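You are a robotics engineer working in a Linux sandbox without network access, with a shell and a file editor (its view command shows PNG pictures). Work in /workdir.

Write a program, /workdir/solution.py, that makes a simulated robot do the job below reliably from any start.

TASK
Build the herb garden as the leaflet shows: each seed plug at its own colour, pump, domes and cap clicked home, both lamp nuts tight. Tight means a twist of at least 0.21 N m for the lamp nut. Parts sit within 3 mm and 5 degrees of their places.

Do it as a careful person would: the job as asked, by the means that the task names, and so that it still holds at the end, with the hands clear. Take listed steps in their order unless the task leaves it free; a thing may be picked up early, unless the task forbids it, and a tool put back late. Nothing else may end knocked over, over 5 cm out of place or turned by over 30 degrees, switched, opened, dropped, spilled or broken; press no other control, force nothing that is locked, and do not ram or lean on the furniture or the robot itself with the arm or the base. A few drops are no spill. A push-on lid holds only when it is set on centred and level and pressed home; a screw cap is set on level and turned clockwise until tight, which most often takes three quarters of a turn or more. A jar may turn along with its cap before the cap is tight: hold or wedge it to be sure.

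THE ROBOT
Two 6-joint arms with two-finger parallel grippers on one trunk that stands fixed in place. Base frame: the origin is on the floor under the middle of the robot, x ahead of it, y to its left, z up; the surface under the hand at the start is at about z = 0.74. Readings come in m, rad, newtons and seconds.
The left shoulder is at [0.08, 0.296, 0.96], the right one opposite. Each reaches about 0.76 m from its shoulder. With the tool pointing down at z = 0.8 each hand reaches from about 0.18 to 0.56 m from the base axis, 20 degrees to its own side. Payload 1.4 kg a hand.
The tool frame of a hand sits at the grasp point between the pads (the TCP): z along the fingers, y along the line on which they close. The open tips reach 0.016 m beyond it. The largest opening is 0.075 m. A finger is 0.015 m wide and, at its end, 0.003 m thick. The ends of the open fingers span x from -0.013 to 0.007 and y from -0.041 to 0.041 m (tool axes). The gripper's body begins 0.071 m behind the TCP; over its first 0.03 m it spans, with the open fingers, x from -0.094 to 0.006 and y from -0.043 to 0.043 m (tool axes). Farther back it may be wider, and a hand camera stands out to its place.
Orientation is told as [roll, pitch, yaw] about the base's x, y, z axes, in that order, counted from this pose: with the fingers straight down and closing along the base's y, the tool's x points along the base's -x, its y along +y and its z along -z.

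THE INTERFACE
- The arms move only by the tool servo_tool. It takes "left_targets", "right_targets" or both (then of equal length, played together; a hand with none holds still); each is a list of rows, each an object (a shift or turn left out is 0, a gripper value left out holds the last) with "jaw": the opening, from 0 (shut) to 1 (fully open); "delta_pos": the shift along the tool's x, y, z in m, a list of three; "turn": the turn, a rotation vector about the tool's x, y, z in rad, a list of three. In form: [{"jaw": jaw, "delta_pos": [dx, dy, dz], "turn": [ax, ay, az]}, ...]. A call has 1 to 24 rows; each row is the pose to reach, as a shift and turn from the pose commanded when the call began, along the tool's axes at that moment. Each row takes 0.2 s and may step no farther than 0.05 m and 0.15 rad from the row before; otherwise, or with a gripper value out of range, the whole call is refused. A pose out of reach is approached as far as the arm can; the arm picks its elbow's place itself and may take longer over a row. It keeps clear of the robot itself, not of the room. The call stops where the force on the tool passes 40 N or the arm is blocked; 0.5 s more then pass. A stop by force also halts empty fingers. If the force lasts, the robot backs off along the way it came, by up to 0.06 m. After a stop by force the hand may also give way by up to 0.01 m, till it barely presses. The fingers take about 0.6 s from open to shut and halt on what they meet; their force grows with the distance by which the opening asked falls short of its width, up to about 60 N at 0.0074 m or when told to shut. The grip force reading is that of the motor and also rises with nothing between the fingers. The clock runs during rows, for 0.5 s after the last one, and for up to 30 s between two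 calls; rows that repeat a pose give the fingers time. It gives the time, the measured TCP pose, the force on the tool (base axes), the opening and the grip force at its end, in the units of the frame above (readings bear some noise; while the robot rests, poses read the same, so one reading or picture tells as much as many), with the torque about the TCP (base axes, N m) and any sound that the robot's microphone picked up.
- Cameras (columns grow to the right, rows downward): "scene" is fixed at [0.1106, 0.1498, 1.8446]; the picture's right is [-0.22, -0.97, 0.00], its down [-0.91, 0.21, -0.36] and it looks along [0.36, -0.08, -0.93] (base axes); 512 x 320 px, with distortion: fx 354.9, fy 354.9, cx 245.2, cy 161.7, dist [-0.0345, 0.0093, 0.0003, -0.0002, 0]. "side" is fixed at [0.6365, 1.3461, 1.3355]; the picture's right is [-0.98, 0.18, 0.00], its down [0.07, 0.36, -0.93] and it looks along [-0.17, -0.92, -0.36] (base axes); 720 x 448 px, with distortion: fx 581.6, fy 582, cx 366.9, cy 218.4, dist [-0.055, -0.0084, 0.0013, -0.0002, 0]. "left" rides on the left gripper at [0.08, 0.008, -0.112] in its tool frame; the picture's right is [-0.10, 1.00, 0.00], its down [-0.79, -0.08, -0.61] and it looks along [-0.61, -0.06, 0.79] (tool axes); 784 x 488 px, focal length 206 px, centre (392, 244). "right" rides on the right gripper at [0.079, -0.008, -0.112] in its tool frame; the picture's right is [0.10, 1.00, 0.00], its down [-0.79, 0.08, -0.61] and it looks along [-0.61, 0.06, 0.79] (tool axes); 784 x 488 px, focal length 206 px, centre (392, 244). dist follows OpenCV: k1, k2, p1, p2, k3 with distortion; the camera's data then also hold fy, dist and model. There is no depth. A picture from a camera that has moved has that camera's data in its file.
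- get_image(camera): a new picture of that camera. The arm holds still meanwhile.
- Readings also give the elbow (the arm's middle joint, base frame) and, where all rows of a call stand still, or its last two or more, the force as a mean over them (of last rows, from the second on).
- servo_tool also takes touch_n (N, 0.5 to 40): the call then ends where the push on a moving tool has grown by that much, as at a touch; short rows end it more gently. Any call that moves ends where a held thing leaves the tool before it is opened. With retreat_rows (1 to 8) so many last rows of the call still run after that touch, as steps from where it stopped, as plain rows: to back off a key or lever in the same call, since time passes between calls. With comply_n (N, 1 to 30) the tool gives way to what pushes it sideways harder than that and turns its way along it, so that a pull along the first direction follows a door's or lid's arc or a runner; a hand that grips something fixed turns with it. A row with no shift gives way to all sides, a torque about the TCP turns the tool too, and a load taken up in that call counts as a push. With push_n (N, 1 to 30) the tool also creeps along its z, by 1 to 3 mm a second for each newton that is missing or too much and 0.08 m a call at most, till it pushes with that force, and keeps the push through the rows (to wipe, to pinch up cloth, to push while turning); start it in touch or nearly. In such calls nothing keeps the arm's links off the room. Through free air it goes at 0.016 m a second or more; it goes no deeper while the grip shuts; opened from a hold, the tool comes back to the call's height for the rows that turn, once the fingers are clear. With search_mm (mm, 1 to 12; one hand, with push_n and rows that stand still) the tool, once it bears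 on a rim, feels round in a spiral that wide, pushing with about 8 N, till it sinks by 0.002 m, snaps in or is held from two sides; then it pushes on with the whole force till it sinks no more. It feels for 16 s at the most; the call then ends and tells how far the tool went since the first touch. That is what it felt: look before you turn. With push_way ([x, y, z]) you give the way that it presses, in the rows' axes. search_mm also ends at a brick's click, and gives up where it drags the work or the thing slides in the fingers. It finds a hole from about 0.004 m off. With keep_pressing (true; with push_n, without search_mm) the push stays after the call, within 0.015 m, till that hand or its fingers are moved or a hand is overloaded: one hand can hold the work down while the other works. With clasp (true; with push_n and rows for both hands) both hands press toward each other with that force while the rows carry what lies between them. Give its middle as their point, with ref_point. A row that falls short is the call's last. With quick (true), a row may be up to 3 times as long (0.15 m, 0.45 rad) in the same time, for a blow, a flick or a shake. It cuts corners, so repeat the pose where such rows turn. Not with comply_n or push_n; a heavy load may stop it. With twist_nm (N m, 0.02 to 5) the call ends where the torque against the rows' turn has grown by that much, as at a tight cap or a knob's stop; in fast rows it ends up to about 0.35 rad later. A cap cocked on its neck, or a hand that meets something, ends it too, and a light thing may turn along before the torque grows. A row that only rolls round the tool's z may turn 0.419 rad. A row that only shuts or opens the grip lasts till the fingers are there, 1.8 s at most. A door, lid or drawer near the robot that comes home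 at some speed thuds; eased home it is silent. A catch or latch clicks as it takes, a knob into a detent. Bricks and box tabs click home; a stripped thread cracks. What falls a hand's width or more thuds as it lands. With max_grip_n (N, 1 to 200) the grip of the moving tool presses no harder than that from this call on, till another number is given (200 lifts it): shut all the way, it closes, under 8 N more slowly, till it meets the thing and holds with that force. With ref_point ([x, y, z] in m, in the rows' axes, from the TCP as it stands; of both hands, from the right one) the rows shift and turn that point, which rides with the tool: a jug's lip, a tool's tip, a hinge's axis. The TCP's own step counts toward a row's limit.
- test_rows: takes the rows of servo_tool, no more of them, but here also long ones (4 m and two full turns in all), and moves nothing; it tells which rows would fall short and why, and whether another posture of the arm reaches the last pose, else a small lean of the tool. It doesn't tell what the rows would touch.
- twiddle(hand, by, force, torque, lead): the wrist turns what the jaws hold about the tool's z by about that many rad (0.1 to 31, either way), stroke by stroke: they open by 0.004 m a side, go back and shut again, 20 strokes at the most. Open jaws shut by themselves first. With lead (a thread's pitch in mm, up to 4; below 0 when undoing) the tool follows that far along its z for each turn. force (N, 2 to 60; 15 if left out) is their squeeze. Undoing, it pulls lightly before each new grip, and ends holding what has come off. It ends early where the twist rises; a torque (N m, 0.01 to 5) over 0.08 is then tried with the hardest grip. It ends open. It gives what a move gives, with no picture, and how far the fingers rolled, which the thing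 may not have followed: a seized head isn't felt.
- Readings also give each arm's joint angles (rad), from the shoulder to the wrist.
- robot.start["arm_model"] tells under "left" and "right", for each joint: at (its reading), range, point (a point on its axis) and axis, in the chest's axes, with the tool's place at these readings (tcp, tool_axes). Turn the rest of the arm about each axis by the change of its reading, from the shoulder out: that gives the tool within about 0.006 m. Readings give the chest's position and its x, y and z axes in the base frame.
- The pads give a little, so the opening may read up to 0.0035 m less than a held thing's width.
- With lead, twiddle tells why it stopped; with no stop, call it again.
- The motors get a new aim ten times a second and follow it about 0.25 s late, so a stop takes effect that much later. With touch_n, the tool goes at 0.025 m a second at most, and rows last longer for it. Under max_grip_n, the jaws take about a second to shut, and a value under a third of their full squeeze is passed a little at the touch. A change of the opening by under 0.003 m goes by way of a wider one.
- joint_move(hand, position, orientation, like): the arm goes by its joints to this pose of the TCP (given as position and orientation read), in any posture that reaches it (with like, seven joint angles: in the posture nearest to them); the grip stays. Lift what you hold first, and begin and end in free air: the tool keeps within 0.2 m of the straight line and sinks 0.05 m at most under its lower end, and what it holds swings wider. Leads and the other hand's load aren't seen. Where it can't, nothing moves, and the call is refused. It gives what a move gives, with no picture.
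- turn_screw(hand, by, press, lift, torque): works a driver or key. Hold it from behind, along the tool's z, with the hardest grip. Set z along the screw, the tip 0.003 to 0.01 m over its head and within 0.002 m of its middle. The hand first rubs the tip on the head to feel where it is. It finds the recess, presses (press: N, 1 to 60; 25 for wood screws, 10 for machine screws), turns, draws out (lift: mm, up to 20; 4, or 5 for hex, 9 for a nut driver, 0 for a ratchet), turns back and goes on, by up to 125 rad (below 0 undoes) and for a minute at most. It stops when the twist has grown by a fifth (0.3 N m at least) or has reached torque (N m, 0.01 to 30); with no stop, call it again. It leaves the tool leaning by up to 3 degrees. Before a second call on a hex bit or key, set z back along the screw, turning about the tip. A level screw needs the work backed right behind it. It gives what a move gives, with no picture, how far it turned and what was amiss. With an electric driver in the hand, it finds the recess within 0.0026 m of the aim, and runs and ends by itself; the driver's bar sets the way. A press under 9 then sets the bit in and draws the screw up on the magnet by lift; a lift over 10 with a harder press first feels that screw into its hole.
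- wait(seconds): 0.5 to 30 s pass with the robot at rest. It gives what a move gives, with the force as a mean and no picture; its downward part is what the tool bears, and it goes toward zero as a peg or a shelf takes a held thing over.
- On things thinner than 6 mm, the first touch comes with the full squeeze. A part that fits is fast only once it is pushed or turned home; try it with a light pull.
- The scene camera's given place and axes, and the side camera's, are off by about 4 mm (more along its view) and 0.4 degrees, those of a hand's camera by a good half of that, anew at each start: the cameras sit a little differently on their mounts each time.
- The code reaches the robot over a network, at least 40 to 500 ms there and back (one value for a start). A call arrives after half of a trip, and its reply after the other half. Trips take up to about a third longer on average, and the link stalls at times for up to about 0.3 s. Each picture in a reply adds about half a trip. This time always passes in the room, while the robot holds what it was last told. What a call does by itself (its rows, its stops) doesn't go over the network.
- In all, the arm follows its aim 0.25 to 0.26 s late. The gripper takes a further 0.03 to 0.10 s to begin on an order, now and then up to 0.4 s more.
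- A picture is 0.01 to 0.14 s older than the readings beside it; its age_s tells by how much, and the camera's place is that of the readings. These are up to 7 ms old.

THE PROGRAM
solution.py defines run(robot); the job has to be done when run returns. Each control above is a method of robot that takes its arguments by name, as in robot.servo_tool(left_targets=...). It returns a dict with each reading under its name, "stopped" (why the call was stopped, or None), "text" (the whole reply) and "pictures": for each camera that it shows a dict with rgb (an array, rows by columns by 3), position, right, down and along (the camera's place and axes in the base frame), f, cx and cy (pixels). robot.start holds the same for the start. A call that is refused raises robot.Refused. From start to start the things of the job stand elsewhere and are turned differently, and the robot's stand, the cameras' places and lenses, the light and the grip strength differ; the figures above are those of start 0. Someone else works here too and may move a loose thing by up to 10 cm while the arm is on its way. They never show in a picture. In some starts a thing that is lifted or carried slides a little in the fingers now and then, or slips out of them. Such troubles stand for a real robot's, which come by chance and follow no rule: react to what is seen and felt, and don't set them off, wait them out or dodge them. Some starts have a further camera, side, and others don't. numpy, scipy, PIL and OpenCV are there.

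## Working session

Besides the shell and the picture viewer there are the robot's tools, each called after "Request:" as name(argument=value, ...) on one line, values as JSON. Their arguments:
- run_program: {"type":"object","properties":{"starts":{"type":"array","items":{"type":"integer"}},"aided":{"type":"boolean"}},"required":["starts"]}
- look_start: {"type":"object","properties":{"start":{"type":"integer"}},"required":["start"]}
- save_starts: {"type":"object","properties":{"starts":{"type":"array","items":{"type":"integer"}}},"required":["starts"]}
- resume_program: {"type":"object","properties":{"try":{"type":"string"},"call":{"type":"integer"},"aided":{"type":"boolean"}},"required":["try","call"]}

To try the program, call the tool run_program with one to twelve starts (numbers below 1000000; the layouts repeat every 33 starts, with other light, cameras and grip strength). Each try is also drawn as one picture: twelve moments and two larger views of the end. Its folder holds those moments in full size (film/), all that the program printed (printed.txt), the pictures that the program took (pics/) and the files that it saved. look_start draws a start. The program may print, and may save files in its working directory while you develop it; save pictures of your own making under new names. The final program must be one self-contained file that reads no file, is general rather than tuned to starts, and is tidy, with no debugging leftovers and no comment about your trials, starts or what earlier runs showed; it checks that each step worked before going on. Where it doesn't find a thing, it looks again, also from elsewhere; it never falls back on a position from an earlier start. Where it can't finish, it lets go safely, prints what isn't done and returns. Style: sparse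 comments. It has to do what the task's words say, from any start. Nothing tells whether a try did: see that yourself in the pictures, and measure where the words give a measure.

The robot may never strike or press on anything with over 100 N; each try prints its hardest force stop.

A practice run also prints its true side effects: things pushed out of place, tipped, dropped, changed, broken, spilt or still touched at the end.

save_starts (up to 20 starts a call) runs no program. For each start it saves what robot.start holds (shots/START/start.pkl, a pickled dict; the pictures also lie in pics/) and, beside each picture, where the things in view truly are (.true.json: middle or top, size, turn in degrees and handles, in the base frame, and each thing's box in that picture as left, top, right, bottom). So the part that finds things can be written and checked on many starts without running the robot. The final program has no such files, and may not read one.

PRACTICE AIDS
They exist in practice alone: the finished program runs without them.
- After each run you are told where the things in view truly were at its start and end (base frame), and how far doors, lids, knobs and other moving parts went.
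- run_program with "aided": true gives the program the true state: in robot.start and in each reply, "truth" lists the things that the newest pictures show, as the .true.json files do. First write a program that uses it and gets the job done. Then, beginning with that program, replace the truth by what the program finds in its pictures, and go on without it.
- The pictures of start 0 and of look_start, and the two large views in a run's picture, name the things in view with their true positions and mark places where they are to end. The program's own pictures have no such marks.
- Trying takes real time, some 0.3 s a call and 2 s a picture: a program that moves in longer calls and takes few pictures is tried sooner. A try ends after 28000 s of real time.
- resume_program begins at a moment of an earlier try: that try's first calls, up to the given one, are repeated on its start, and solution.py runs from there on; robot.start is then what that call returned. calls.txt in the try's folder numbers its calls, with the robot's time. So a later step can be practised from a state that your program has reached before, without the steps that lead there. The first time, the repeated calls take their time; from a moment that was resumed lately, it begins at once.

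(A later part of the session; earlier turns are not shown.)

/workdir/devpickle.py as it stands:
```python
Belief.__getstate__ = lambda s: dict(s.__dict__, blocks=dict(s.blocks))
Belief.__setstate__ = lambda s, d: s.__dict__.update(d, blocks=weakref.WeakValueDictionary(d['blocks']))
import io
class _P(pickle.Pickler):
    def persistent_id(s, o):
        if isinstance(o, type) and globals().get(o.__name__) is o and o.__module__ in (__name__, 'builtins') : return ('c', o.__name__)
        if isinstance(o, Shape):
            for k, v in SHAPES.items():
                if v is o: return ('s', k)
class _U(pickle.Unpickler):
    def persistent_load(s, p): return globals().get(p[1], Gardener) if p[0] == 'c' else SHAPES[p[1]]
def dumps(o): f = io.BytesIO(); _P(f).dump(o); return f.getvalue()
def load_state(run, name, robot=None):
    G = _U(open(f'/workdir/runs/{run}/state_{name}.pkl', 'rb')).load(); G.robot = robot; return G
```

```bash
cd /workdir && cat build.py && wc -l src/*.py
```

```text
"""build.py [experiment.py | final]: concatenates src into solution.py"""
import glob, sys, re
def source(): return '\n\n'.join(open(f).read() for f in sorted(glob.glob('/workdir/src/[0-9]*.py')))
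if __name__ == '__main__':
    s = source(); a = sys.argv[1:]
    if a == ['final']: s = ''.join(l for l in s.splitlines(True) if not re.match(r'\s*dbg\w*\(', l))
    else: s += open('/workdir/dev.py').read() + open('/workdir/devpickle.py').read() + ''.join(open(f).read() for f in a)
    compile(s, 'solution.py', 'exec'); open('/workdir/solution.py', 'w').write(s); print(s.count('\n'), 'lines')
   174 src/01_base.py
   176 src/02_belief.py
   124 src/03_solids.py
   113 src/04_parts.py
   200 src/05_view.py
    89 src/06_calib.py
   390 src/07_world.py
   206 src/08_arm.py
   195 src/09_motion.py
   218 src/10_grasps.py
   364 src/11_hands.py
   472 src/12_job.py
  2721 total
```

```bash
cd /workdir && cat src/01_base.py src/02_belief.py src/03_solids.py
```

```text
"""Builds the herb garden with two soft arms, guided by their hand cameras."""
import contextlib
import copy
import functools
import itertools
import os
import re
import weakref
from collections import Counter, namedtuple

os.environ.setdefault('OPENBLAS_NUM_THREADS', '1')

import cv2
import numpy as np
from numpy.linalg import inv, norm
from scipy.spatial import ConvexHull

cv2.setNumThreads(1)


# ---------------------------------------------------------------- geometry

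MM = 0.001
DEG = np.pi / 180
TABLE = 0.74
EX, EY, EZ = np.eye(3)
DOWN = np.diag([-1.0, 1.0, -1.0])


def unit(v):
    return v / (norm(v, axis=-1, keepdims=True) + 1e-12)


def cross(a, b):
    return a[..., (1, 2, 0)] * b[..., (2, 0, 1)] - a[..., (2, 0, 1)] * b[..., (1, 2, 0)]


def wrap(angle, period=2 * np.pi):
    return (angle + period / 2) % period - period / 2


def rot(vector):
    return cv2.Rodrigues(np.array(vector, float))[0]


def rotvec(R):
    v = np.array([R[2, 1] - R[1, 2], R[0, 2] - R[2, 0], R[1, 0] - R[0, 1]]) / 2
    c = (R[0, 0] + R[1, 1] + R[2, 2] - 1) / 2
    return unit(v) * np.arctan2(norm(v), c) if c > -0.9 else cv2.Rodrigues(R)[0].ravel()


def rx(angle):
    return rot((angle, 0, 0))


def ry(angle):
    return rot((0, angle, 0))


def rz(angle):
    return rot((0, 0, angle))


def pose(position=(0, 0, 0), R=None):
    T = np.eye(4)
    T[:3, 3] = position
    if R is not None:
        T[:3, :3] = R
    return T


def small(twist):
    return pose(twist[:3], rot(twist[3:]))


def difference(A, B):
    """The shift and turn from pose A to pose B, in A's axes."""
    D = inv(A) @ B
    return np.r_[D[:3, 3], rotvec(D[:3, :3])]


def carry(T, points):
    return points @ T[:3, :3].T + T[:3, 3]


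def raised(T, height):
    return pose(EZ * height) @ T


def yaw_of(T):
    return np.arctan2(T[1, 0] - T[0, 1], T[0, 0] + T[1, 1])


def tilt_of(T):
    return np.arccos(np.clip(T[2, 2], -1, 1))


def adjoint(T):
    A = np.zeros((6, 6))
    A[:3, :3] = A[3:, 3:] = T[:3, :3]
    A[:3, 3:] = cross(T[:3, 3], T[:3, :3].T).T
    return A


# ---------------------------------------------------------------- kinematics

SIDES = {'left': 1, 'right': -1}
UPPER_ARM, FOREARM, WRIST = 0.264, np.array([0.245, 0, 0.06]), 0.074
STRAIGHT = np.arctan2(FOREARM[2], FOREARM[0])
TCP = np.array([0.044, 0, 0.1663])
JOINT_LOW = np.array([-2.4, -1.45, 0.52, -1.51, -1.51, -2.03])
JOINT_HIGH = np.array([2.4, 2.0, 2.95, 1.51, 1.51, 2.03])


def shoulder(side):
    return pose((0.06, 0.3 * SIDES[side], 0.96))


def linkage(q):
    """Tool pose, joint points and joint axes, all from the shoulder."""
    A = rz(q[0])
    P = A @ ry(q[1] + q[2] + q[3] - np.pi)
    R = P @ rx(q[4]) @ rz(q[5]) @ DOWN
    points = np.cumsum([np.zeros(3), 0.02 * A[:, 0], A @ ry(q[1])[:, 2] * UPPER_ARM,
                        A @ ry(q[1] + q[2] - np.pi / 2) @ FOREARM, -WRIST * P[:, 2], np.zeros(3)], axis=0)
    axes = np.array([EZ, A[:, 1], A[:, 1], A[:, 1], P[:, 0], -R[:, 2]])
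    return pose(points[5] + R @ TCP, R), points, axes


def forward(q):
    return linkage(q)[0]


def levers(q, point=(0, 0, 0)):
    """How each joint shifts and turns a point that rides with the tool."""
    T, points, axes = linkage(q)
    return np.c_[cross(axes, carry(T, np.array(point)) - points), axes].T


def folded(x, z, pitch):
    """The three parallel joints for a wrist this far out and up and a pitch of the hand, or None."""
    fore = np.hypot(FOREARM[0], FOREARM[2])
    c = (x * x + z * z - UPPER_ARM ** 2 - fore ** 2) / (2 * UPPER_ARM * fore)
    if abs(c) > 1:
        return None
    bend = np.arccos(c)
    lift = np.arctan2(x, z) - np.arctan2(fore * np.sin(bend), UPPER_ARM + fore * c)
    elbow = bend + STRAIGHT
    return lift, elbow, pitch + np.pi - lift - elbow


def inverse(T):
    """Joint angles for a tool pose from the shoulder, or None if it is too far."""
    w = T[:3, 3] - T[:3, :3] @ TCP
    azimuth = np.arctan2(w[1], w[0])
    M = rz(-azimuth) @ T[:3, :3] @ DOWN
    pitch = np.arctan2(M[0, 2], M[2, 2])
    middle = folded(np.hypot(w[0], w[1]) - 0.02 + WRIST * np.sin(pitch), w[2] + WRIST * np.cos(pitch), pitch)
    return middle and np.array([azimuth, *middle, -np.arcsin(M[1, 2]), np.arctan2(M[1, 0], M[1, 1])])


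def lifted(q, height, inward=0):
    """The posture in which the wrist is this much higher and nearer, and drawn in further if need be."""
    x, _, z = linkage(q * (0, 1, 1, 1, 1, 1))[1][3] - 0.02 * EX
    z, reach = min(z + height, max(z, 0.32)), max(0.46, np.hypot(x, z))
    middle = folded(min(max(x - inward, min(x, 0.15)), np.sqrt(reach ** 2 - z ** 2)), z, q[1:4].sum() - np.pi)
    return np.clip([q[0], *middle, *q[4:]], JOINT_LOW, JOINT_HIGH)


def joint_margin(q):
    """The room that the joints have left; the last of the elbow's stretch counts for little."""
    if q is None:
        return -1.0
    return min((q - JOINT_LOW).min(), (JOINT_HIGH - q).min(), max(q[2] - 0.63, (q[2] - JOINT_LOW[2]) / 20))
# ---------------------------------------------------------------- estimation

class Belief:
    """One Gaussian over the arms' errors, the camera mounts and the poses of all things."""

    SLOTS = 80

    def __init__(self):
        self.size = 6 * self.SLOTS
        self.P = np.zeros((self.size, self.size))
        self.blocks = weakref.WeakValueDictionary()

    def enrol(self, block):
        slot = next(k for k in range(self.SLOTS) if k not in self.blocks)
        self.blocks[slot] = block
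        return slice(6 * slot, 6 * slot + 6)

    def shift(self, step):
        for block in self.blocks.values():
            block.nudge(step[block.at])

    def spread(self, J):
        used = J.any(axis=0)
        return J[:, used] @ self.P[np.ix_(used, used)] @ J[:, used].T

    def gain(self, J, information):
        PJ = self.P @ J.T
        return PJ @ inv(np.eye(len(J)) + information @ J @ PJ), PJ

    def update(self, J, information, pull):
        """Takes in a measurement of J @ state, given in information form."""
        K, PJ = self.gain(J, information)
        change = K @ information @ PJ.T
        self.P -= (change + change.T) / 2
        self.shift(K @ pull)

    def derive(self, block, F, sigma):
        """Makes a block's error F @ state plus fresh noise."""
        rows = F @ self.P
        own = rows @ F.T + np.diag(np.square(sigma) * np.ones(6))
        self.P[block.at] = rows
        self.P[:, block.at] = rows.T
        self.P[block.at, block.at] = own


class Block:
    """Six uncertain numbers."""

    def __init__(self, belief, sigma, value=(0,) * 6):
        self.belief = belief
        self.at = belief.enrol(self)
        self.value = np.array(value, float)
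        self.forget(sigma)

    def forget(self, sigma):
        P = self.belief.P
        P[self.at] = P[:, self.at] = 0
        P[self.at, self.at] = np.diag(np.square(sigma) * np.ones(6))

    def nudge(self, step):
        self.value += step


class Frame(Block):
    """An uncertain pose on a parent frame, or in the room."""

    def __init__(self, belief, T, sigma, parent=None):
        super().__init__(belief, sigma)
        self.local, self.parent = T, parent

    def nudge(self, step):
        self.local = self.local @ small(step)

    @property
    def T(self):
        return self.parent.T @ self.local if self.parent else self.local

    def jacobian(self, parent=None):
        """How the state moves this frame, as a twist in the room's axes."""
        parent = parent or self.parent
        J = parent.jacobian() if parent else np.zeros((6, self.belief.size))
        J[:, self.at] += adjoint(parent.T @ self.local if parent else self.local)
        return J

    def attach(self, parent):
        T = self.T
        F = adjoint(inv(T)) @ (self.jacobian() - (parent.jacobian() if parent else 0))
        self.belief.derive(self, F, 0)
        self.parent, self.local = parent, inv(parent.T) @ T if parent else T

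    def loosen(self, sigma, axes=None):
        """Adds doubt, in the frame's own axes or those of another pose."""
        A = np.eye(6) if axes is None else adjoint(inv(self.T) @ axes)
        self.belief.P[self.at, self.at] += A * np.square(sigma) @ A.T

    def pin(self, T, sigma, axes, anchor=None):
        """Takes in that the frame lies at a pose which is fixed to the room or to an anchor, unless that is absurd."""
        J = adjoint(inv(axes)) @ (self.jacobian() - (anchor.jacobian() if anchor else 0))
        information, miss = np.diag(sigma ** -2), difference(axes, T @ inv(self.T) @ axes)
        likely = miss @ np.linalg.solve(self.belief.spread(J) + np.diag(sigma ** 2), miss) < 30
        if likely:
            self.belief.update(J, information, information @ miss)
        dbg2('pin', likely, miss / doubt(1, 1))
        return likely


FREE = 1e6


def doubt(shift, turn):
    """Standard deviations of a pose from millimetres and degrees."""
    return np.r_[np.ones(3) * shift * MM, np.ones(3) * turn * DEG]


class ArmModel:
    """How an arm's true pose differs from what its motors read."""

    MIDDLE = np.array([0, 0.4, 1.4, 1.0, 0, 0])
    PLAY = np.array([0.06, 0.06, 0.06, 0.12, 0.12, 0.12]) * DEG
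    MASSES = np.triu(np.tile([0, 1.47, 0.98, 0.47, 0.4, 0.55], (6, 1)))

    def __init__(self, belief, side):
        self.belief = belief
        self.base = Frame(belief, shoulder(side) @ pose((0.004, 0, -0.006), ry(-0.012)), doubt(7, 0.35))
        self.offset = Block(belief, np.array([0.5, 1.2, 1.2, 3.5, 2.5, 3.5]) * DEG)
        self.gain = Block(belief, [0.003, 0.006, 0.004, 0.006, 0.006, 0.003], [0, 0, 0, -0.004, -0.005, 0])
        self.sag = Block(belief, [0.003, 0.001, 0.002, 0.004, 0.004, 0], [0.002, 0.0005, 0, 0.004, 0, 0])
        self.backlash = Block(belief, 0.0007, np.array([3.0, 1.0, 0.2, 0.8, 2.2, 1.4]) / 1000)

    def weight(self, q):
        T, points, axes = linkage(q)
        centres = np.array([points[0], points[1:3].mean(0), points[2:4].mean(0), points[4] + 0.05 * axes[4],
                            points[4], points[4] + 0.08 * T[:3, 2]])
        moments = self.MASSES @ centres - self.MASSES.sum(1)[:, None] * points
        return (axes * cross(moments, -9.81 * EZ)).sum(1)

    def factors(self, q):
        """What each group of errors does to the joints; a nearly stretched arm falls short of its reading."""
        sag = np.diag(self.weight(q))
        sag[1:4, 0] = np.array([-0.49, 1, -0.51]) / max(q[2] - STRAIGHT, 0.3) ** 3
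        return [(self.offset, np.eye(6)), (self.gain, np.diag(q - self.MIDDLE)), (self.sag, sag)]

    def error(self, q):
        return sum(factor @ block.value for block, factor in self.factors(q))


class Posture(Block):
    """An arm at one set of readings, with the play that its joints have there."""

    def __init__(self, model, q, drive, before=None):
        super().__init__(model.belief, model.PLAY)
        self.model, self.q = model, q
        self.factors = model.factors(q) + [(model.backlash, -np.diag(drive))]
        if before:
            kept = 0.8 * np.exp(-norm(q - before.q))
            F = np.zeros((6, self.belief.size))
            F[:, before.at] = kept * np.eye(6)
            self.belief.derive(self, F, model.PLAY * np.sqrt(1 - kept ** 2))
            self.value = kept * before.value

    @property
    def angles(self):
        return self.q + self.value + sum(factor @ block.value for block, factor in self.factors)

    @property
    def T(self):
        return self.model.base.T @ forward(self.angles)

    def jacobian(self):
        _, points, axes = linkage(self.angles)
        columns = adjoint(self.model.base.T) @ np.c_[cross(points, axes), axes].T
        J = self.model.base.jacobian()
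        J[:, self.at] = columns
        for block, factor in self.factors:
            J[:, block.at] = columns @ factor
        return J
# ---------------------------------------------------------------- shapes

def line(a, b):
    """Edge samples, each a point and the stretch of edge that it stands for."""
    n = int(np.clip(norm(b - a) / (1.5 * MM), 1, 60))
    return np.c_[a + np.outer((np.arange(n) + 0.5) / n, b - a), np.tile((b - a) / n, (n, 1))]


class Polytope:
    """The convex hull of some corners."""

    def __init__(self, corners, pairs=None):
        self.corners = np.array(corners, float) * MM
        self.planes = np.unique(ConvexHull(self.corners).equations.round(7), axis=0)
        if pairs is None:
            on = np.abs(self.corners @ self.planes[:, :3].T + self.planes[:, 3]) < 1e-6
            pairs = np.argwhere(np.triu(on.astype(int) @ on.T, 1) >= 2)
        self.samples = np.vstack([np.zeros((0, 6))] + [line(self.corners[i], self.corners[j]) for i, j in pairs])

    def edges(self, eye):
        return self.samples

    def span(self, eye, rays):
        """Where rays enter and leave, and how far the faces there look up."""
        slope = self.planes[:, :3] @ rays.T + 1e-15
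        t = -(self.planes[:, :3] @ eye + self.planes[:, 3])[:, None] / slope
        enter, leave = np.where(slope < 0, t, -9), np.where(slope > 0, t, 9)
        return enter.max(0), leave.min(0), self.planes[enter.argmax(0), 2], self.planes[leave.argmin(0), 2]

    def distance(self, points, topless=False):
        planes = self.planes[self.planes[:, 2] < 0.99] if topless else self.planes
        return (planes[:, :3] @ points.T + planes[:, 3:]).max(0)


class Round:
    """An upright cylinder or cone."""

    def __init__(self, low, high, width, top_width=None, x=0):
        self.z = np.array([low, high]) * MM
        self.r = np.array([width, top_width or width]) * MM / 2
        self.centre = EX * x * MM
        self.flare = (self.r[1] - self.r[0]) / (self.z[1] - self.z[0])
        n = int(np.clip(self.r.max() * 4000, 16, 80))
        turn = np.arange(n) * 2 * np.pi / n
        out = np.c_[np.cos(turn), np.sin(turn), 0 * turn]
        self.samples = np.vstack([np.c_[self.centre + r * out + z * EZ, cross(EZ, out) * r * turn[1]]
                                  for r, z in zip(self.r, self.z)])
        self.corners = self.samples[:, :3]

    def edges(self, eye):
        x, y, z = eye - self.centre
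        c = (self.r[0] + self.flare * (z - self.z[0])) / (np.hypot(x, y) + 1e-9)
        limbs = []
        for turn in np.arctan2(y, x) + np.arccos(c) * np.array([-1, 1]) if abs(c) < 1 else ():
            limbs.append(line(*(self.centre + np.c_[self.r * np.cos(turn), self.r * np.sin(turn), self.z])))
        return np.vstack([self.samples] + limbs)

    def span(self, eye, rays):
        x, y, z = eye - self.centre
        dx, dy, dz = rays.T + 1e-15
        radius, growth = self.r[0] + self.flare * (z - self.z[0]), self.flare * dz
        a, b = dx * dx + dy * dy - growth ** 2, x * dx + y * dy - radius * growth
        root = np.sqrt(np.maximum(b * b - a * (x * x + y * y - radius ** 2), 0))
        enter = np.where((a < 0) & (growth < 0), -9, (-b - root) / a)
        leave = np.where((a < 0) & (growth > 0), 9, (-b + root) / a)
        ends = (self.z[:, None] - z) / dz
        first, last, side = ends.min(0), ends.max(0), -self.flare / np.hypot(1, self.flare)
        return (np.maximum(enter, first), np.minimum(leave, last),
                np.where(first > enter, -np.sign(dz), side), np.where(last < leave, np.sign(dz), side))

    def distance(self, points, topless=False):
        x, y, z = (points - self.centre).T
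        side = (np.hypot(x, y) - self.r[0] - self.flare * (z - self.z[0])) / np.hypot(1, self.flare)
        return np.maximum(side, self.z[0] - z if topless else np.maximum(self.z[0] - z, z - self.z[1]))


def box(length, width, low, high, x=0, y=0):
    return Polytope(list(itertools.product((x - length / 2, x + length / 2),
                                           (y - width / 2, y + width / 2), (low, high))))


Solid = namedtuple('Solid', 'colour body pockets', defaults=[()])


class Shape:
    """Coloured convex solids with pockets cut into them."""

    def __init__(self, *solids, smooth=False):
        self.solids, self.smooth = solids, smooth
        self.pieces = list(dict.fromkeys(p for s in solids for p in (s.body, *s.pockets)))
        self.corners = np.vstack([s.body.corners for s in solids])
        self.low, self.high = self.corners.min(0), self.corners.max(0)
        self.centre = (self.low + self.high) / 2
        self.radius = norm(self.corners - self.centre, axis=1).max()
        self.levers = norm((self.high - self.centre) * (1 - np.eye(3)), axis=1)
        self.millimetre = MM / np.r_[1, 1, 1, self.levers]

    def points(self):
        """Points about 6 mm apart on its edges."""
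        points = np.vstack([self.corners] + [s.body.edges(EX)[:, :3] for s in self.solids])
        return points[np.unique((points / (6 * MM)).round(), axis=0, return_index=True)[1]]

    def edges(self, eye):
        return np.vstack([piece.edges(eye) for piece in self.pieces])

    def cast(self, eye, rays):
        """Depth and shaded colour of what each ray meets."""
        depth, colour = np.full(len(rays), 9.0), np.zeros((len(rays), 3))
        spans = {piece: piece.span(eye, rays) for piece in self.pieces}
        for solid in self.solids:
            t, end, up, _ = spans[solid.body]
            for pocket in solid.pockets:
                enter, leave, _, floor = spans[pocket]
                within = (enter < t + 1e-6) & (t < leave)
                t, up = np.where(within, leave, t), np.where(within, -floor, up)
            hit = (t > 0) & (t < end - 1e-6) & (t < depth)
            depth[hit] = t[hit]
            colour[hit] = np.outer(0.88 + 0.1 * up[hit], solid.colour)
        return depth, colour

    def distance(self, points):
        return np.min([np.max([s.body.distance(points)] + [-p.distance(points, True) for p in s.pockets], axis=0)
                       for s in self.solids], axis=0)
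```

```bash
cd /workdir && cat src/04_parts.py src/05_view.py src/06_calib.py
```

```text
# ---------------------------------------------------------------- the kit and the hands (mm)

WOOD, WHITE, DARK, TEAL = (130, 99, 66), (180, 179, 173), (55, 55, 54), (62, 142, 138)
GLASS, SOIL, SHADED_TEAL, MIRROR = (132, 146, 144), (58, 48, 42), (12, 45, 45), (np.nan,) * 3
HERBS = {'basil': ((62, 124, 66), -118), 'thyme': ((102, 72, 138), -58),
         'dill': ((185, 152, 42), 58), 'chive': ((160, 54, 50), 118)}
POST_X = 166
SHOULDER = 149.7 * MM
STORED = np.array([(-42, 0, 8), (42, 0, 8)]) * MM
# A finger in sections: z, x of its back edge, and y of its inner and outer face.
FINGER = np.array([(16, -3.7, 0, 2.6), (-10, -26.6, 0.8, 7.0), (-50, -62, 2.7, 23.2), (-63, -92, 3, 28)])
OPEN = 0.075


@functools.lru_cache(maxsize=200)
def hand(width):
    """The gripper at an opening, in the tool's axes; of its edges only the outline is kept."""
    solids = [Solid(DARK, Polytope(list(itertools.product((-94, 7), (-43, 43), (-87, -56))), [])),
              Solid(DARK, Round(-215, -86, 57, x=-44))]
    for s, k in itertools.product((-1, 1), range(3)):
        corners = [(x, s * (y + width / MM / 2), z) for z, back, inner, outer in FINGER[k:k + 2]
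                   for x in (back, 6.6) for y in (inner, outer)]
        solids.append(Solid(DARK, Polytope(corners, [(0, 4), (3, 7)] if k < 2 else [])))
    return Shape(*solids)


@functools.lru_cache(maxsize=200)
def hand_balls(width):
    """Centres and radii of balls that cover the fingers, the gripper's body and its camera."""
    balls = [(86.5, y, -120.7, 14.5) for y in (-11, 11)] + [(x, 0, -120, 11) for x in (10, 28, 46, 64)]
    balls += [(-44, 0, z, 40) for z in (-120, -155, -190)]
    balls += [(x, y, z, 6) for x in np.linspace(-91, 4, 7) for y in np.linspace(-40, 40, 6) for z in (-60, -84)]
    for z in (16, 11, 5, -2, -9, -16, -23, -30, -37, -44, -52):
        back, inner, outer = (np.interp(z, FINGER[::-3, 0], FINGER[::-3, k]) for k in (1, 2, 3))
        balls += [(x, s * (y + width / MM / 2), z, 0) for x in np.linspace(back, 6.6, 3 if z > 0 else 5)
                  for y in (inner, outer) for s in (-1, 1)]
    return np.array(balls) * MM


def kit():
    bore, filler, ends = Round(30, 48.9, 27), Round(0, 22.8, 20.4), (-POST_X, POST_X)
    shapes = {
        'tank': Shape(Solid(WHITE, box(368, 119.8, 0, 69.4), [box(294, 107.6, 62, 69.4), box(294, 98, 7, 62)]
                            + [box(17, 17, 40, 69.4, x) for x in ends]),
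                      Solid(TEAL, box(46, 38, 7, 13), [box(41.6, 33.6, 7, 13), box(13, 38, 7, 13)]),
                      Solid(TEAL, box(100, 0.2, 20.8, 51, y=-60))),
        'deck': Shape(Solid(DARK, box(291.6, 106, 0, 4.5), [Round(0, 4.5, 31, x=x) for _, x in HERBS.values()]
                            + [filler]),
                      Solid(DARK, Round(4.5, 22.8, 26.6), [filler]),
                      *[Solid(colour, box(48.4, 21.6, 4.5, 4.8, x, -37.4)) for colour, x in HERBS.values()]),
        'basket': Shape(*[Solid(WHITE, Round(*ring), [bore]) for ring in (
            (0, 35.8, 24.5, 30.4), (35.8, 38.8, 42.25), (38.8, 47, 33), (47, 48.9, 33, 31.7))], smooth=True),
        'dome': Shape(Solid(GLASS, Round(0, 28.6, 39.8)), Solid(GLASS, Round(28.6, 33.6, 39.8, 33.8))),
        'cap': Shape(Solid(TEAL, Round(0, 17.9, 35.4)), Solid(TEAL, Round(17.9, 20.8, 35.4, 31.5)),
                     Solid(SHADED_TEAL, Round(-0.05, 0, 28.5))),
        'nut': Shape(Solid(DARK, Round(0, 11.4, 30.6)), Solid(DARK, Round(11.4, 15.1, 30.6, 26))),
        'pump': Shape(Solid(DARK, box(39.7, 31.7, 0, 27.6)), Solid(DARK, Round(27.6, 35.5, 7.2))),
        'bar': Shape(Solid(WHITE, box(368, 48, 0, 15.7), [Round(0, 15.7, 10, x=x) for x in ends]),
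                     Solid(TEAL, box(279.4, 15.6, 15.7, 15.9))),
        'post': Shape(Solid(MIRROR, box(15.8, 15.8, 0, 149.7)), Solid(MIRROR, Round(149.7, 174.5, 7.4))),
        'rack': Shape(Solid(WOOD, box(251, 52, 6, 19.5), [Round(6, 19.5, 23.4, x=x) for x in (-90, -30, 30, 90)]),
                      Solid(WOOD, box(320, 52, 0, 6))),
        'holder': Shape(Solid(WOOD, box(150, 50, 0, 8)),
                        *[Solid(WOOD, box(30, 30, 8, 29, x), [box(18.4, 18.4, 8, 29, x)]) for x in (-42, 42)]),
        'under deck': Shape(Solid(DARK, box(291.6, 106, -62, 4.5))),
        'leaflet': Shape(Solid(WHITE, Polytope([(x + d, y, z) for x, z in ((0, 0), (150, 260))
                                                for d in (0, 3) for y in (-210, 210)]))),
    }
    shapes['stand'] = Shape(*shapes['holder'].solids, *[Solid(MIRROR, body) for x in (-42, 42) for body in (
        box(15.8, 15.8, 8, 157.7, x), Round(157.7, 182.5, 7.4, x=x))])
    for herb, (colour, _) in HERBS.items():
        shapes[herb] = Shape(Solid(SOIL, Round(0, 41.3, 18.7, 24)), Solid(colour, Round(41.3, 59, 24)))
    return shapes


SHAPES = kit()
SMALL = ('basket', 'dome', 'cap', 'nut', 'pump', *HERBS)
KINDS = ('tank', 'deck', 'bar', 'post', 'rack', *SMALL)
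COUNTS = {'basket': 4, 'dome': 4, 'post': 2, 'nut': 2}
WEIGHTS = {'deck': 1.7, 'pump': 0.6, 'post': 1.0, 'bar': 1.2}
# The turn about its own z after which a part looks the same; round parts are not listed.
SYMMETRY = {'tank': 360, 'deck': 360, 'leaflet': 360, 'bar': 180, 'pump': 180, 'rack': 180, 'holder': 180,
            'stand': 180, 'post': 90}
# The turns from upright in which a part comes to rest once it has tipped over.
TIPPED = {**dict.fromkeys(HERBS, [ry(86.4 * DEG)]), **dict.fromkeys(('dome', 'cap', 'nut', 'post'), [ry(90 * DEG)]),
          'basket': [ry(76 * DEG)], 'pump': [ry(90 * DEG), rx(90 * DEG)]}


def rests(kind):
    return [np.eye(3), *TIPPED.get(kind, []), rx(np.pi)]


def period(kind, R):
    """The turn about the vertical (degrees) after which a part that is turned by R looks the same."""
    return SYMMETRY.get(kind, 1) if abs(R[2, 2]) > 0.99 else 360


def placements(kind, place, turns, step):
    return [pose(place, rz(yaw * DEG)) @ resting(kind, R) for R in turns for yaw in range(0, period(kind, R), step)]


def resting(kind, R):
    """A part's pose on the plane z = 0, turned by R, with its middle over the origin."""
    shape = SHAPES[kind]
    return pose((*-(R @ shape.centre)[:2], -(shape.corners @ R[2]).min()), R)


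def levelled(kind, T):
    """The nearest pose in which a part lies still on a level floor."""
    ups = [R[2] @ rz(turn * DEG) for R in rests(kind) for turn in range(0, 360, SYMMETRY.get(kind, 1))]
    up = max(ups, key=lambda up: up @ T[2, :3])
    middle = pose(carry(T, SHAPES[kind].centre))
    return middle @ pose(R=rot(cross(T[:3, :3] @ up, EZ))) @ inv(middle) @ T
# ---------------------------------------------------------------- pictures

Posed = namedtuple('Posed', 'T shape')
Match = namedtuple('Match', 'T support amount surprise information pull', defaults=[0] * 5)
SEEN, SURPRISING = 0.45, 25
VIVID = np.float32(2 * np.eye(3) - 1 / 3)


def cast(scene, eye, rays):
    """Depth, colour and index of what each ray meets; the colour of the room is unknown."""
    depth, colour, owner = np.full(len(rays), 8.0), np.full((len(rays), 3), np.nan), np.full(len(rays), -1)
    centres = np.reshape([carry(T, shape.centre) for T, shape in scene], (-1, 3)) - eye
    gap = (centres ** 2).sum(1) - [shape.radius ** 2 for _, shape in scene]
    towards = centres @ rays.T > np.where(gap > 0, np.sqrt(np.abs(gap)), -9)[:, None]
    for k in np.flatnonzero(towards.any(1)):
        (T, shape), near = scene[k], np.flatnonzero(towards[k])
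        origin, local = (eye - T[:3, 3]) @ T[:3, :3], rays[near] @ T[:3, :3] + 1e-12
        low, high = (shape.low - origin) / local, (shape.high - origin) / local
        boxed = np.minimum(low, high).max(1) < np.minimum(np.maximum(low, high).min(1), depth[near])
        if boxed.any():
            t, c = shape.cast(origin, local[boxed])
            closer = t < depth[near[boxed]]
            hit = near[boxed][closer]
            depth[hit], colour[hit], owner[hit] = t[closer], c[closer], k
    return depth, colour, owner


class View:
    """A hand camera's picture, tied to the posture in which it was taken."""

    def __init__(self, arm, other, picture):
        self.arm, self.posture = arm, arm.posture
        self.hands = [(each.posture, hand(each.width)) for each in (arm, other)]
        self.rgb = np.ascontiguousarray(picture['rgb'], np.uint8)
        self.focal = picture['f']
        self.middle = np.array([picture['cx'], picture['cy']]) - 0.5
        self.lens = np.array([[self.focal, 0, self.middle[0]], [0, self.focal, self.middle[1]], [0, 0, 1]])

    @property
    def T(self):
        return self.posture.T @ self.arm.camera.local

    def jacobian(self):
        return self.arm.camera.jacobian(self.posture)

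    def robot(self):
        return [Posed(posture.T, shape) for posture, shape in self.hands]

    def hidden(self):
        mask, (T, shape) = np.zeros(self.rgb.shape[:2], np.uint8), self.robot()[0]
        for solid in shape.solids:
            corners = carry(inv(self.T) @ T, solid.body.corners)
            if corners[:, 2].max() > 0.05:
                corners[:, 2] = np.maximum(corners[:, 2], 0.01)
                cv2.fillConvexPoly(mask, cv2.convexHull(self.pixels(corners).astype(np.int32)), 1)
        return cv2.dilate(mask, np.ones((11, 11), np.uint8)) > 0

    def pixels(self, points):
        """Projects points given in the camera's axes."""
        return points[..., :2] / np.maximum(points[..., 2:], 1e-4) * self.focal + self.middle

    def rays(self, pixels):
        flat = (pixels - self.middle) / self.focal
        return unit(np.concatenate([flat, np.ones_like(flat[..., :1])], axis=-1))

    def contains(self, pixels):
        return (np.abs(pixels - self.middle) < self.middle - 4).all(-1)

    def shows(self, T, shape):
        return self.contains(self.pixels(carry(inv(self.T) @ T, np.vstack([shape.centre, shape.corners])))).any()

    def colours(self, pixels):
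        return cv2.remap(self.rgb, pixels.astype(np.float32), None, cv2.INTER_LINEAR,
                         borderMode=cv2.BORDER_REPLICATE) * self.arm.balance


class Outline:
    """The edges that a view should show of one shape, with the step in colour across each."""

    def __init__(self, view, T, shape, others):
        self.view, camera = view, view.T
        self.to_camera = inv(camera)
        self.samples = shape.edges(carry(inv(T), camera[:3, 3]))
        points, pixels, normals, length = self.project(T)
        run = np.cumsum(length * view.contains(pixels))
        kept = np.diff(run // max(2.5, run[-1] / 700), prepend=0) > 0
        probes = pixels[kept] + normals[kept] * np.reshape([-1.6, -0.1, 0.1, 1.6], (4, 1, 1))
        depth, colour, owner = cast([Posed(T, shape)] + others, camera[:3, 3],
                                    view.rays(probes.reshape(-1, 2)) @ camera[:3, :3].T)
        depth, colour, owner = depth.reshape(4, -1), colour.reshape(4, -1, 3) @ VIVID, owner.reshape(4, -1)
        behind = depth / norm(points[kept], axis=1) - 1
        step = colour[2] - colour[1]
        crowded = np.maximum(norm(colour[0] - colour[1], axis=1), norm(colour[3] - colour[2], axis=1))
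        contour = behind[1:3].max(0) > 0.01
        seen = ((behind[1:3].max(0) > -0.003) & ((owner == 0) | (behind > -0.02)).all(0) & (owner[1:3] == 0).any(0)
                & ~(crowded > 15 + 0.6 * norm(step, axis=1)) & (contour | (not shape.smooth)))
        self.index = np.flatnonzero(kept)[seen]
        self.samples, self.step = self.samples[self.index], step[seen]
        self.contrast = norm(self.step, axis=1)
        shading = 0.1 * (norm(colour[1], axis=1) * contour)[seen]
        self.weight = np.clip(np.nan_to_num(self.contrast + shading, nan=60) / 80, 0.1, 1)

    def project(self, T):
        C = self.to_camera @ T
        points = carry(C, self.samples[:, :3])
        pixels = self.view.pixels(points)
        along = self.view.pixels(points + self.samples[:, 3:] @ C[:3, :3].T) - pixels
        return points, pixels, unit(along)[:, ::-1] * (1, -1), norm(along, axis=1)

    def sensitivity(self, T):
        """Pixels by which each sample moves across its edge for a small change of the pose."""
        points, _, normals, _ = self.project(T)
        slope = np.c_[normals, -(normals * points[:, :2]).sum(1) / points[:, 2]] * self.view.focal / points[:, 2:]
        slope = slope @ (self.to_camera @ T)[:3, :3]
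        return np.c_[slope, cross(self.samples[:, :3], slope)]

    def peaks(self, T, reach):
        """Strength (0 to 1) and exact place of the picture's edges along each sample's normal."""
        _, pixels, normals, _ = self.project(T)
        offsets = np.arange(-reach - 2, reach + 3)
        track = pixels[:, None] + offsets[:, None] * normals[:, None]
        strip = sum(self.view.colours(track + side * normals[:, None, ::-1] * (1, -1)) for side in (-1, 0, 1))
        slope = (strip[:, 2:] - strip[:, :-2]) @ VIVID / 6
        size, signed = norm(slope, axis=2), (slope @ unit(np.nan_to_num(self.step))[:, :, None])[..., 0]
        response = np.where((self.contrast > 50)[:, None], np.maximum(1.5 * signed - 0.5 * size, 0), size)
        before, here, after = response[:, :-2], response[:, 1:-1], response[:, 2:]
        floor = 3.2 + 0.04 * np.nan_to_num(self.contrast, nan=20)[:, None]
        strength = ((here > before) & (here >= after)) * here ** 3 / (here ** 3 + floor ** 3)
        return strength, offsets[2:-2] + np.clip((after - before) / (np.abs(4 * here - 2 * before - 2 * after) + 1e-6), -1, 1)


DRAWS = np.random.default_rng(1).normal(size=(1200, 6))


def search(J, strength, weight, lengthwise):
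    """The whitened change of pose that lays most samples onto edges; few of them fix it lengthwise."""
    spread, reach = np.median(norm(J, axis=1)), strength.shape[1] // 2
    offsets, draws = np.arange(2 * reach + 1), DRAWS[:1200 if spread > 3 else 300]
    cloud = 1.3 * draws
    for scale in (0.25, 0.1, 0.04, 0.02):
        blur = max(0.8, scale * spread)
        table = np.minimum(strength @ np.exp(-((offsets - offsets[:, None]) / blur) ** 2 / 2), 1)
        cells = np.clip(cloud @ J.T + reach + 0.5, 0, 2 * reach).astype(int) + np.arange(len(J)) * len(offsets)
        score = table.take(cells) @ weight / weight.sum() - 0.006 * (cloud ** 2).sum(1)
        best = cloud[np.argsort(-score)[:10]]
        cloud = np.tile(best, (30, 1)) + scale * DRAWS[-300:]
        cloud = np.vstack([cloud, best[0] + np.outer(np.linspace(-3, 3, 61), lengthwise)])
    return best[0]


def fit(views, T, shape, covariance, others):
    """Lays a shape onto the edges in the views, starting from an uncertain pose."""
    values, axes = np.linalg.eigh(covariance)
    L, z, drawn = axes * np.sqrt(np.maximum(values, 0)), np.zeros(6), None
    for stage in range(3):
        now = T @ small(L @ z)
        if drawn is None or np.abs(J @ (z - drawn)).mean() > 1:
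            outlines = [Outline(view, now, shape, [p for p in view.robot() if p.shape is not shape] + others)
                        for view in views]
            outlines, drawn = [o for o in outlines if len(o.samples)], z
            if sum(o.weight.sum() for o in outlines) < 4:
                return Match(T)
        full = np.vstack([o.sensitivity(now) for o in outlines])
        J, weight = full @ L, np.concatenate([o.weight for o in outlines])
        reach = int(np.clip(3 * norm(J, axis=1).max() + 1, 3, 45)) if stage == 0 else 3
        strength, place = map(np.vstack, zip(*[o.peaks(now, reach) for o in outlines]))
        if stage == 0:
            lengthwise = unit(np.linalg.pinv(L, 1e-6)[:, shape.levers.argmin()])
            z = search(J, strength, weight, lengthwise) if reach > 4 else z
            continue
        start = z
        for sigma in (1.3, 1.0, 0.8) if stage == 1 else (0.8, 0.7, 0.7):
            miss = place - (J @ (z - start))[:, None]
            share = strength * np.exp(-(miss / sigma) ** 2 / 2)
            share *= (weight / (0.2 + share.sum(1)) / 0.5 ** 2)[:, None]
            firmness, force = share.sum(1), (share * place).sum(1)
            z = start + np.linalg.solve(J.T * firmness @ J + np.eye(6), J.T @ force - start)
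    support = (strength * np.exp(-(miss / 1.2) ** 2 / 2)).max(1) @ weight / weight.sum()
    # Bright faces seem to swell or shrink; that is solved for and dropped.
    full = np.c_[full, np.concatenate([np.tanh(np.nan_to_num(o.step).sum(1) / 100) for o in outlines])]
    H, b = full.T * firmness @ full, full.T @ force
    swell = H[:6, 6] / (H[6, 6] + 1 / 0.15 ** 2)
    information, pull = H[:6, :6] - np.outer(swell, H[6, :6]), b[:6] - swell * b[6]
    return Match(T @ small(L @ z), support, weight.sum(), z @ z, information, pull + information @ L @ start)


def observe(view, T, jacobian, shape, others, least=SEEN):
    """Measures one shape in one view and, if it is there, corrects the belief."""
    belief = view.posture.belief
    J = adjoint(inv(T)) @ (jacobian - view.jacobian())
    jitter = 0.1 + 150 * norm(T[:3, 3] - view.T[:3, 3]) / view.focal
    noise = np.diag((jitter * shape.millimetre) ** 2)
    match = fit([view], T, shape, 2 * belief.spread(J) + noise, others)
    if match.surprise > SURPRISING:
        return match._replace(support=0)
    if match.support > least:
        damping = inv(np.eye(6) + match.information @ noise)
        belief.update(J, damping @ match.information, damping @ match.pull)
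    return match
# ---------------------------------------------------------------- calibration

def calibrate_mount(views):
    """Places a camera on its hand by the gripper's outline, which all its pictures share."""
    view = copy.copy(views[-1])
    view.rgb = np.mean([v.rgb for v in views], axis=0).astype(np.uint8)
    posture, shape = view.hands[0]
    for _ in range(2):
        observe(view, posture.T, posture.jacobian(), shape, [])


def balance_colours(views):
    """Scales a camera's colours so that the table's wood looks as it should."""
    table = np.array(list(itertools.product(np.linspace(0.33, 0.75, 20), np.linspace(-0.55, 0.55, 50), [TABLE])))
    seen = []
    for view in views:
        pixels = view.pixels(carry(inv(view.T), table))
        columns, rows = pixels[view.contains(pixels)].astype(int).T
        seen.extend(view.rgb[rows, columns])
    seen = np.float32(seen)
    views[0].arm.balance = np.float32(WOOD / np.median(seen[seen[:, 0] > 1.4 * seen[:, 2]], axis=0))


def features(view):
    """Rays and descriptors of spots, found on the picture as projected onto three fixed planes."""
    sift = cv2.SIFT_create(900, contrastThreshold=0.012, enable_precise_upscale=True)
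    grey = cv2.cvtColor(view.rgb, cv2.COLOR_RGB2GRAY)
    plane = np.array([[270, 0, 400], [0, 270, 400], [0, 0, 1.0]])
    rows, columns = np.indices(grey.shape)
    found = []
    for pitch in (0, 50 * DEG, 90 * DEG):
        to_camera = view.T[:3, :3].T @ ry(-pitch) @ DOWN @ inv(plane)
        H = inv(view.lens @ to_camera)
        free = ~view.hidden & (H[2, 0] * columns + H[2, 1] * rows + H[2, 2] > 0)
        image = cv2.warpPerspective(grey, H, (800, 800))
        mask = cv2.erode(cv2.warpPerspective(free.astype(np.uint8), H, (800, 800)), np.ones((9, 9), np.uint8))
        spots = list({spot.pt: spot for spot in sift.detect(image, mask) if spot.size < 12}.values())
        for spot in spots:
            spot.angle = 0
        spots, codes = sift.compute(image, spots)
        if len(spots) < 3:
            found.append(None)
            continue
        rays = unit(np.array([(*spot.pt, 1) for spot in spots]) @ to_camera.T)
        found.append((rays, np.sqrt(codes / codes.sum(1, keepdims=True))))
    return found


def matched_rays(first, second):
    pairs = [np.zeros((0, 6))]
    for a, b in zip(first, second):
        if a and b:
            gap = 2 - 2 * a[1] @ b[1].T
            best, two = gap.argmin(1), np.partition(gap, 1, axis=1)
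            good = (two[:, 0] < np.minimum(0.55 * two[:, 1], 0.12)) & (gap.argmin(0)[best] == np.arange(len(best)))
            pairs.append(np.c_[a[0][good], b[0][best[good]]])
    return np.vstack(pairs)


def calibrate(belief, views):
    """Finds the arms' errors for which the rays to matched spots meet. Returns where they meet."""
    found = [features(view) for view in views]
    pairs = [(i, j, matched_rays(found[i], found[j])) for i, j in itertools.combinations(range(len(views)), 2)]
    pairs = [pair for pair in pairs if len(pair[2]) >= 10]
    total = np.zeros(belief.size)
    for tolerance in np.r_[np.geomspace(0.06, 0.0015, 14), [0.0015] * 4]:
        poses = [view.T for view in views]
        information, pull, points = np.zeros((6 * len(views),) * 2), np.zeros(6 * len(views)), []
        for i, j, rays in pairs:
            A, B = poses[i], poses[j]
            a, b, base = rays[:, :3] @ A[:3, :3].T, rays[:, 3:] @ B[:3, :3].T, B[:3, 3] - A[:3, 3]
            across_a, across_b = cross(base, a), cross(base, b)
            scale = np.sqrt(((across_a ** 2).sum(1) + (across_b ** 2).sum(1)) / 2)[:, None]
            miss = (across_a * b).sum(1, keepdims=True) / scale
            by_base = (cross(a, b) - miss * (cross(a, across_a) + cross(b, across_b)) / (2 * scale)) / scale
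            by_twist = np.c_[by_base, cross(b, across_a) / scale + cross(B[:3, 3], by_base)]
            J, at = np.c_[-by_twist, by_twist], np.r_[6 * i:6 * i + 6, 6 * j:6 * j + 6]
            weighted = J / (0.003 * (1 + (miss / (2 * tolerance)) ** 2)) ** 2
            information[np.ix_(at, at)] += weighted.T @ J
            pull[at] -= weighted.T @ miss[:, 0]
            normal = cross(a, b)
            sure = (np.abs(miss[:, 0]) < 0.002) & (norm(normal, axis=1) > 0.2)
            points.extend((A[:3, 3] + a * ((across_b * normal).sum(1) / (normal ** 2).sum(1))[:, None])[sure])
        J = np.vstack([view.jacobian() for view in views])
        step = belief.gain(J, information)[0] @ (pull + information @ J @ total) - total
        belief.shift(step)
        total += step
    belief.update(J, information, 0 * pull)
    return np.reshape(points, (-1, 3))
```

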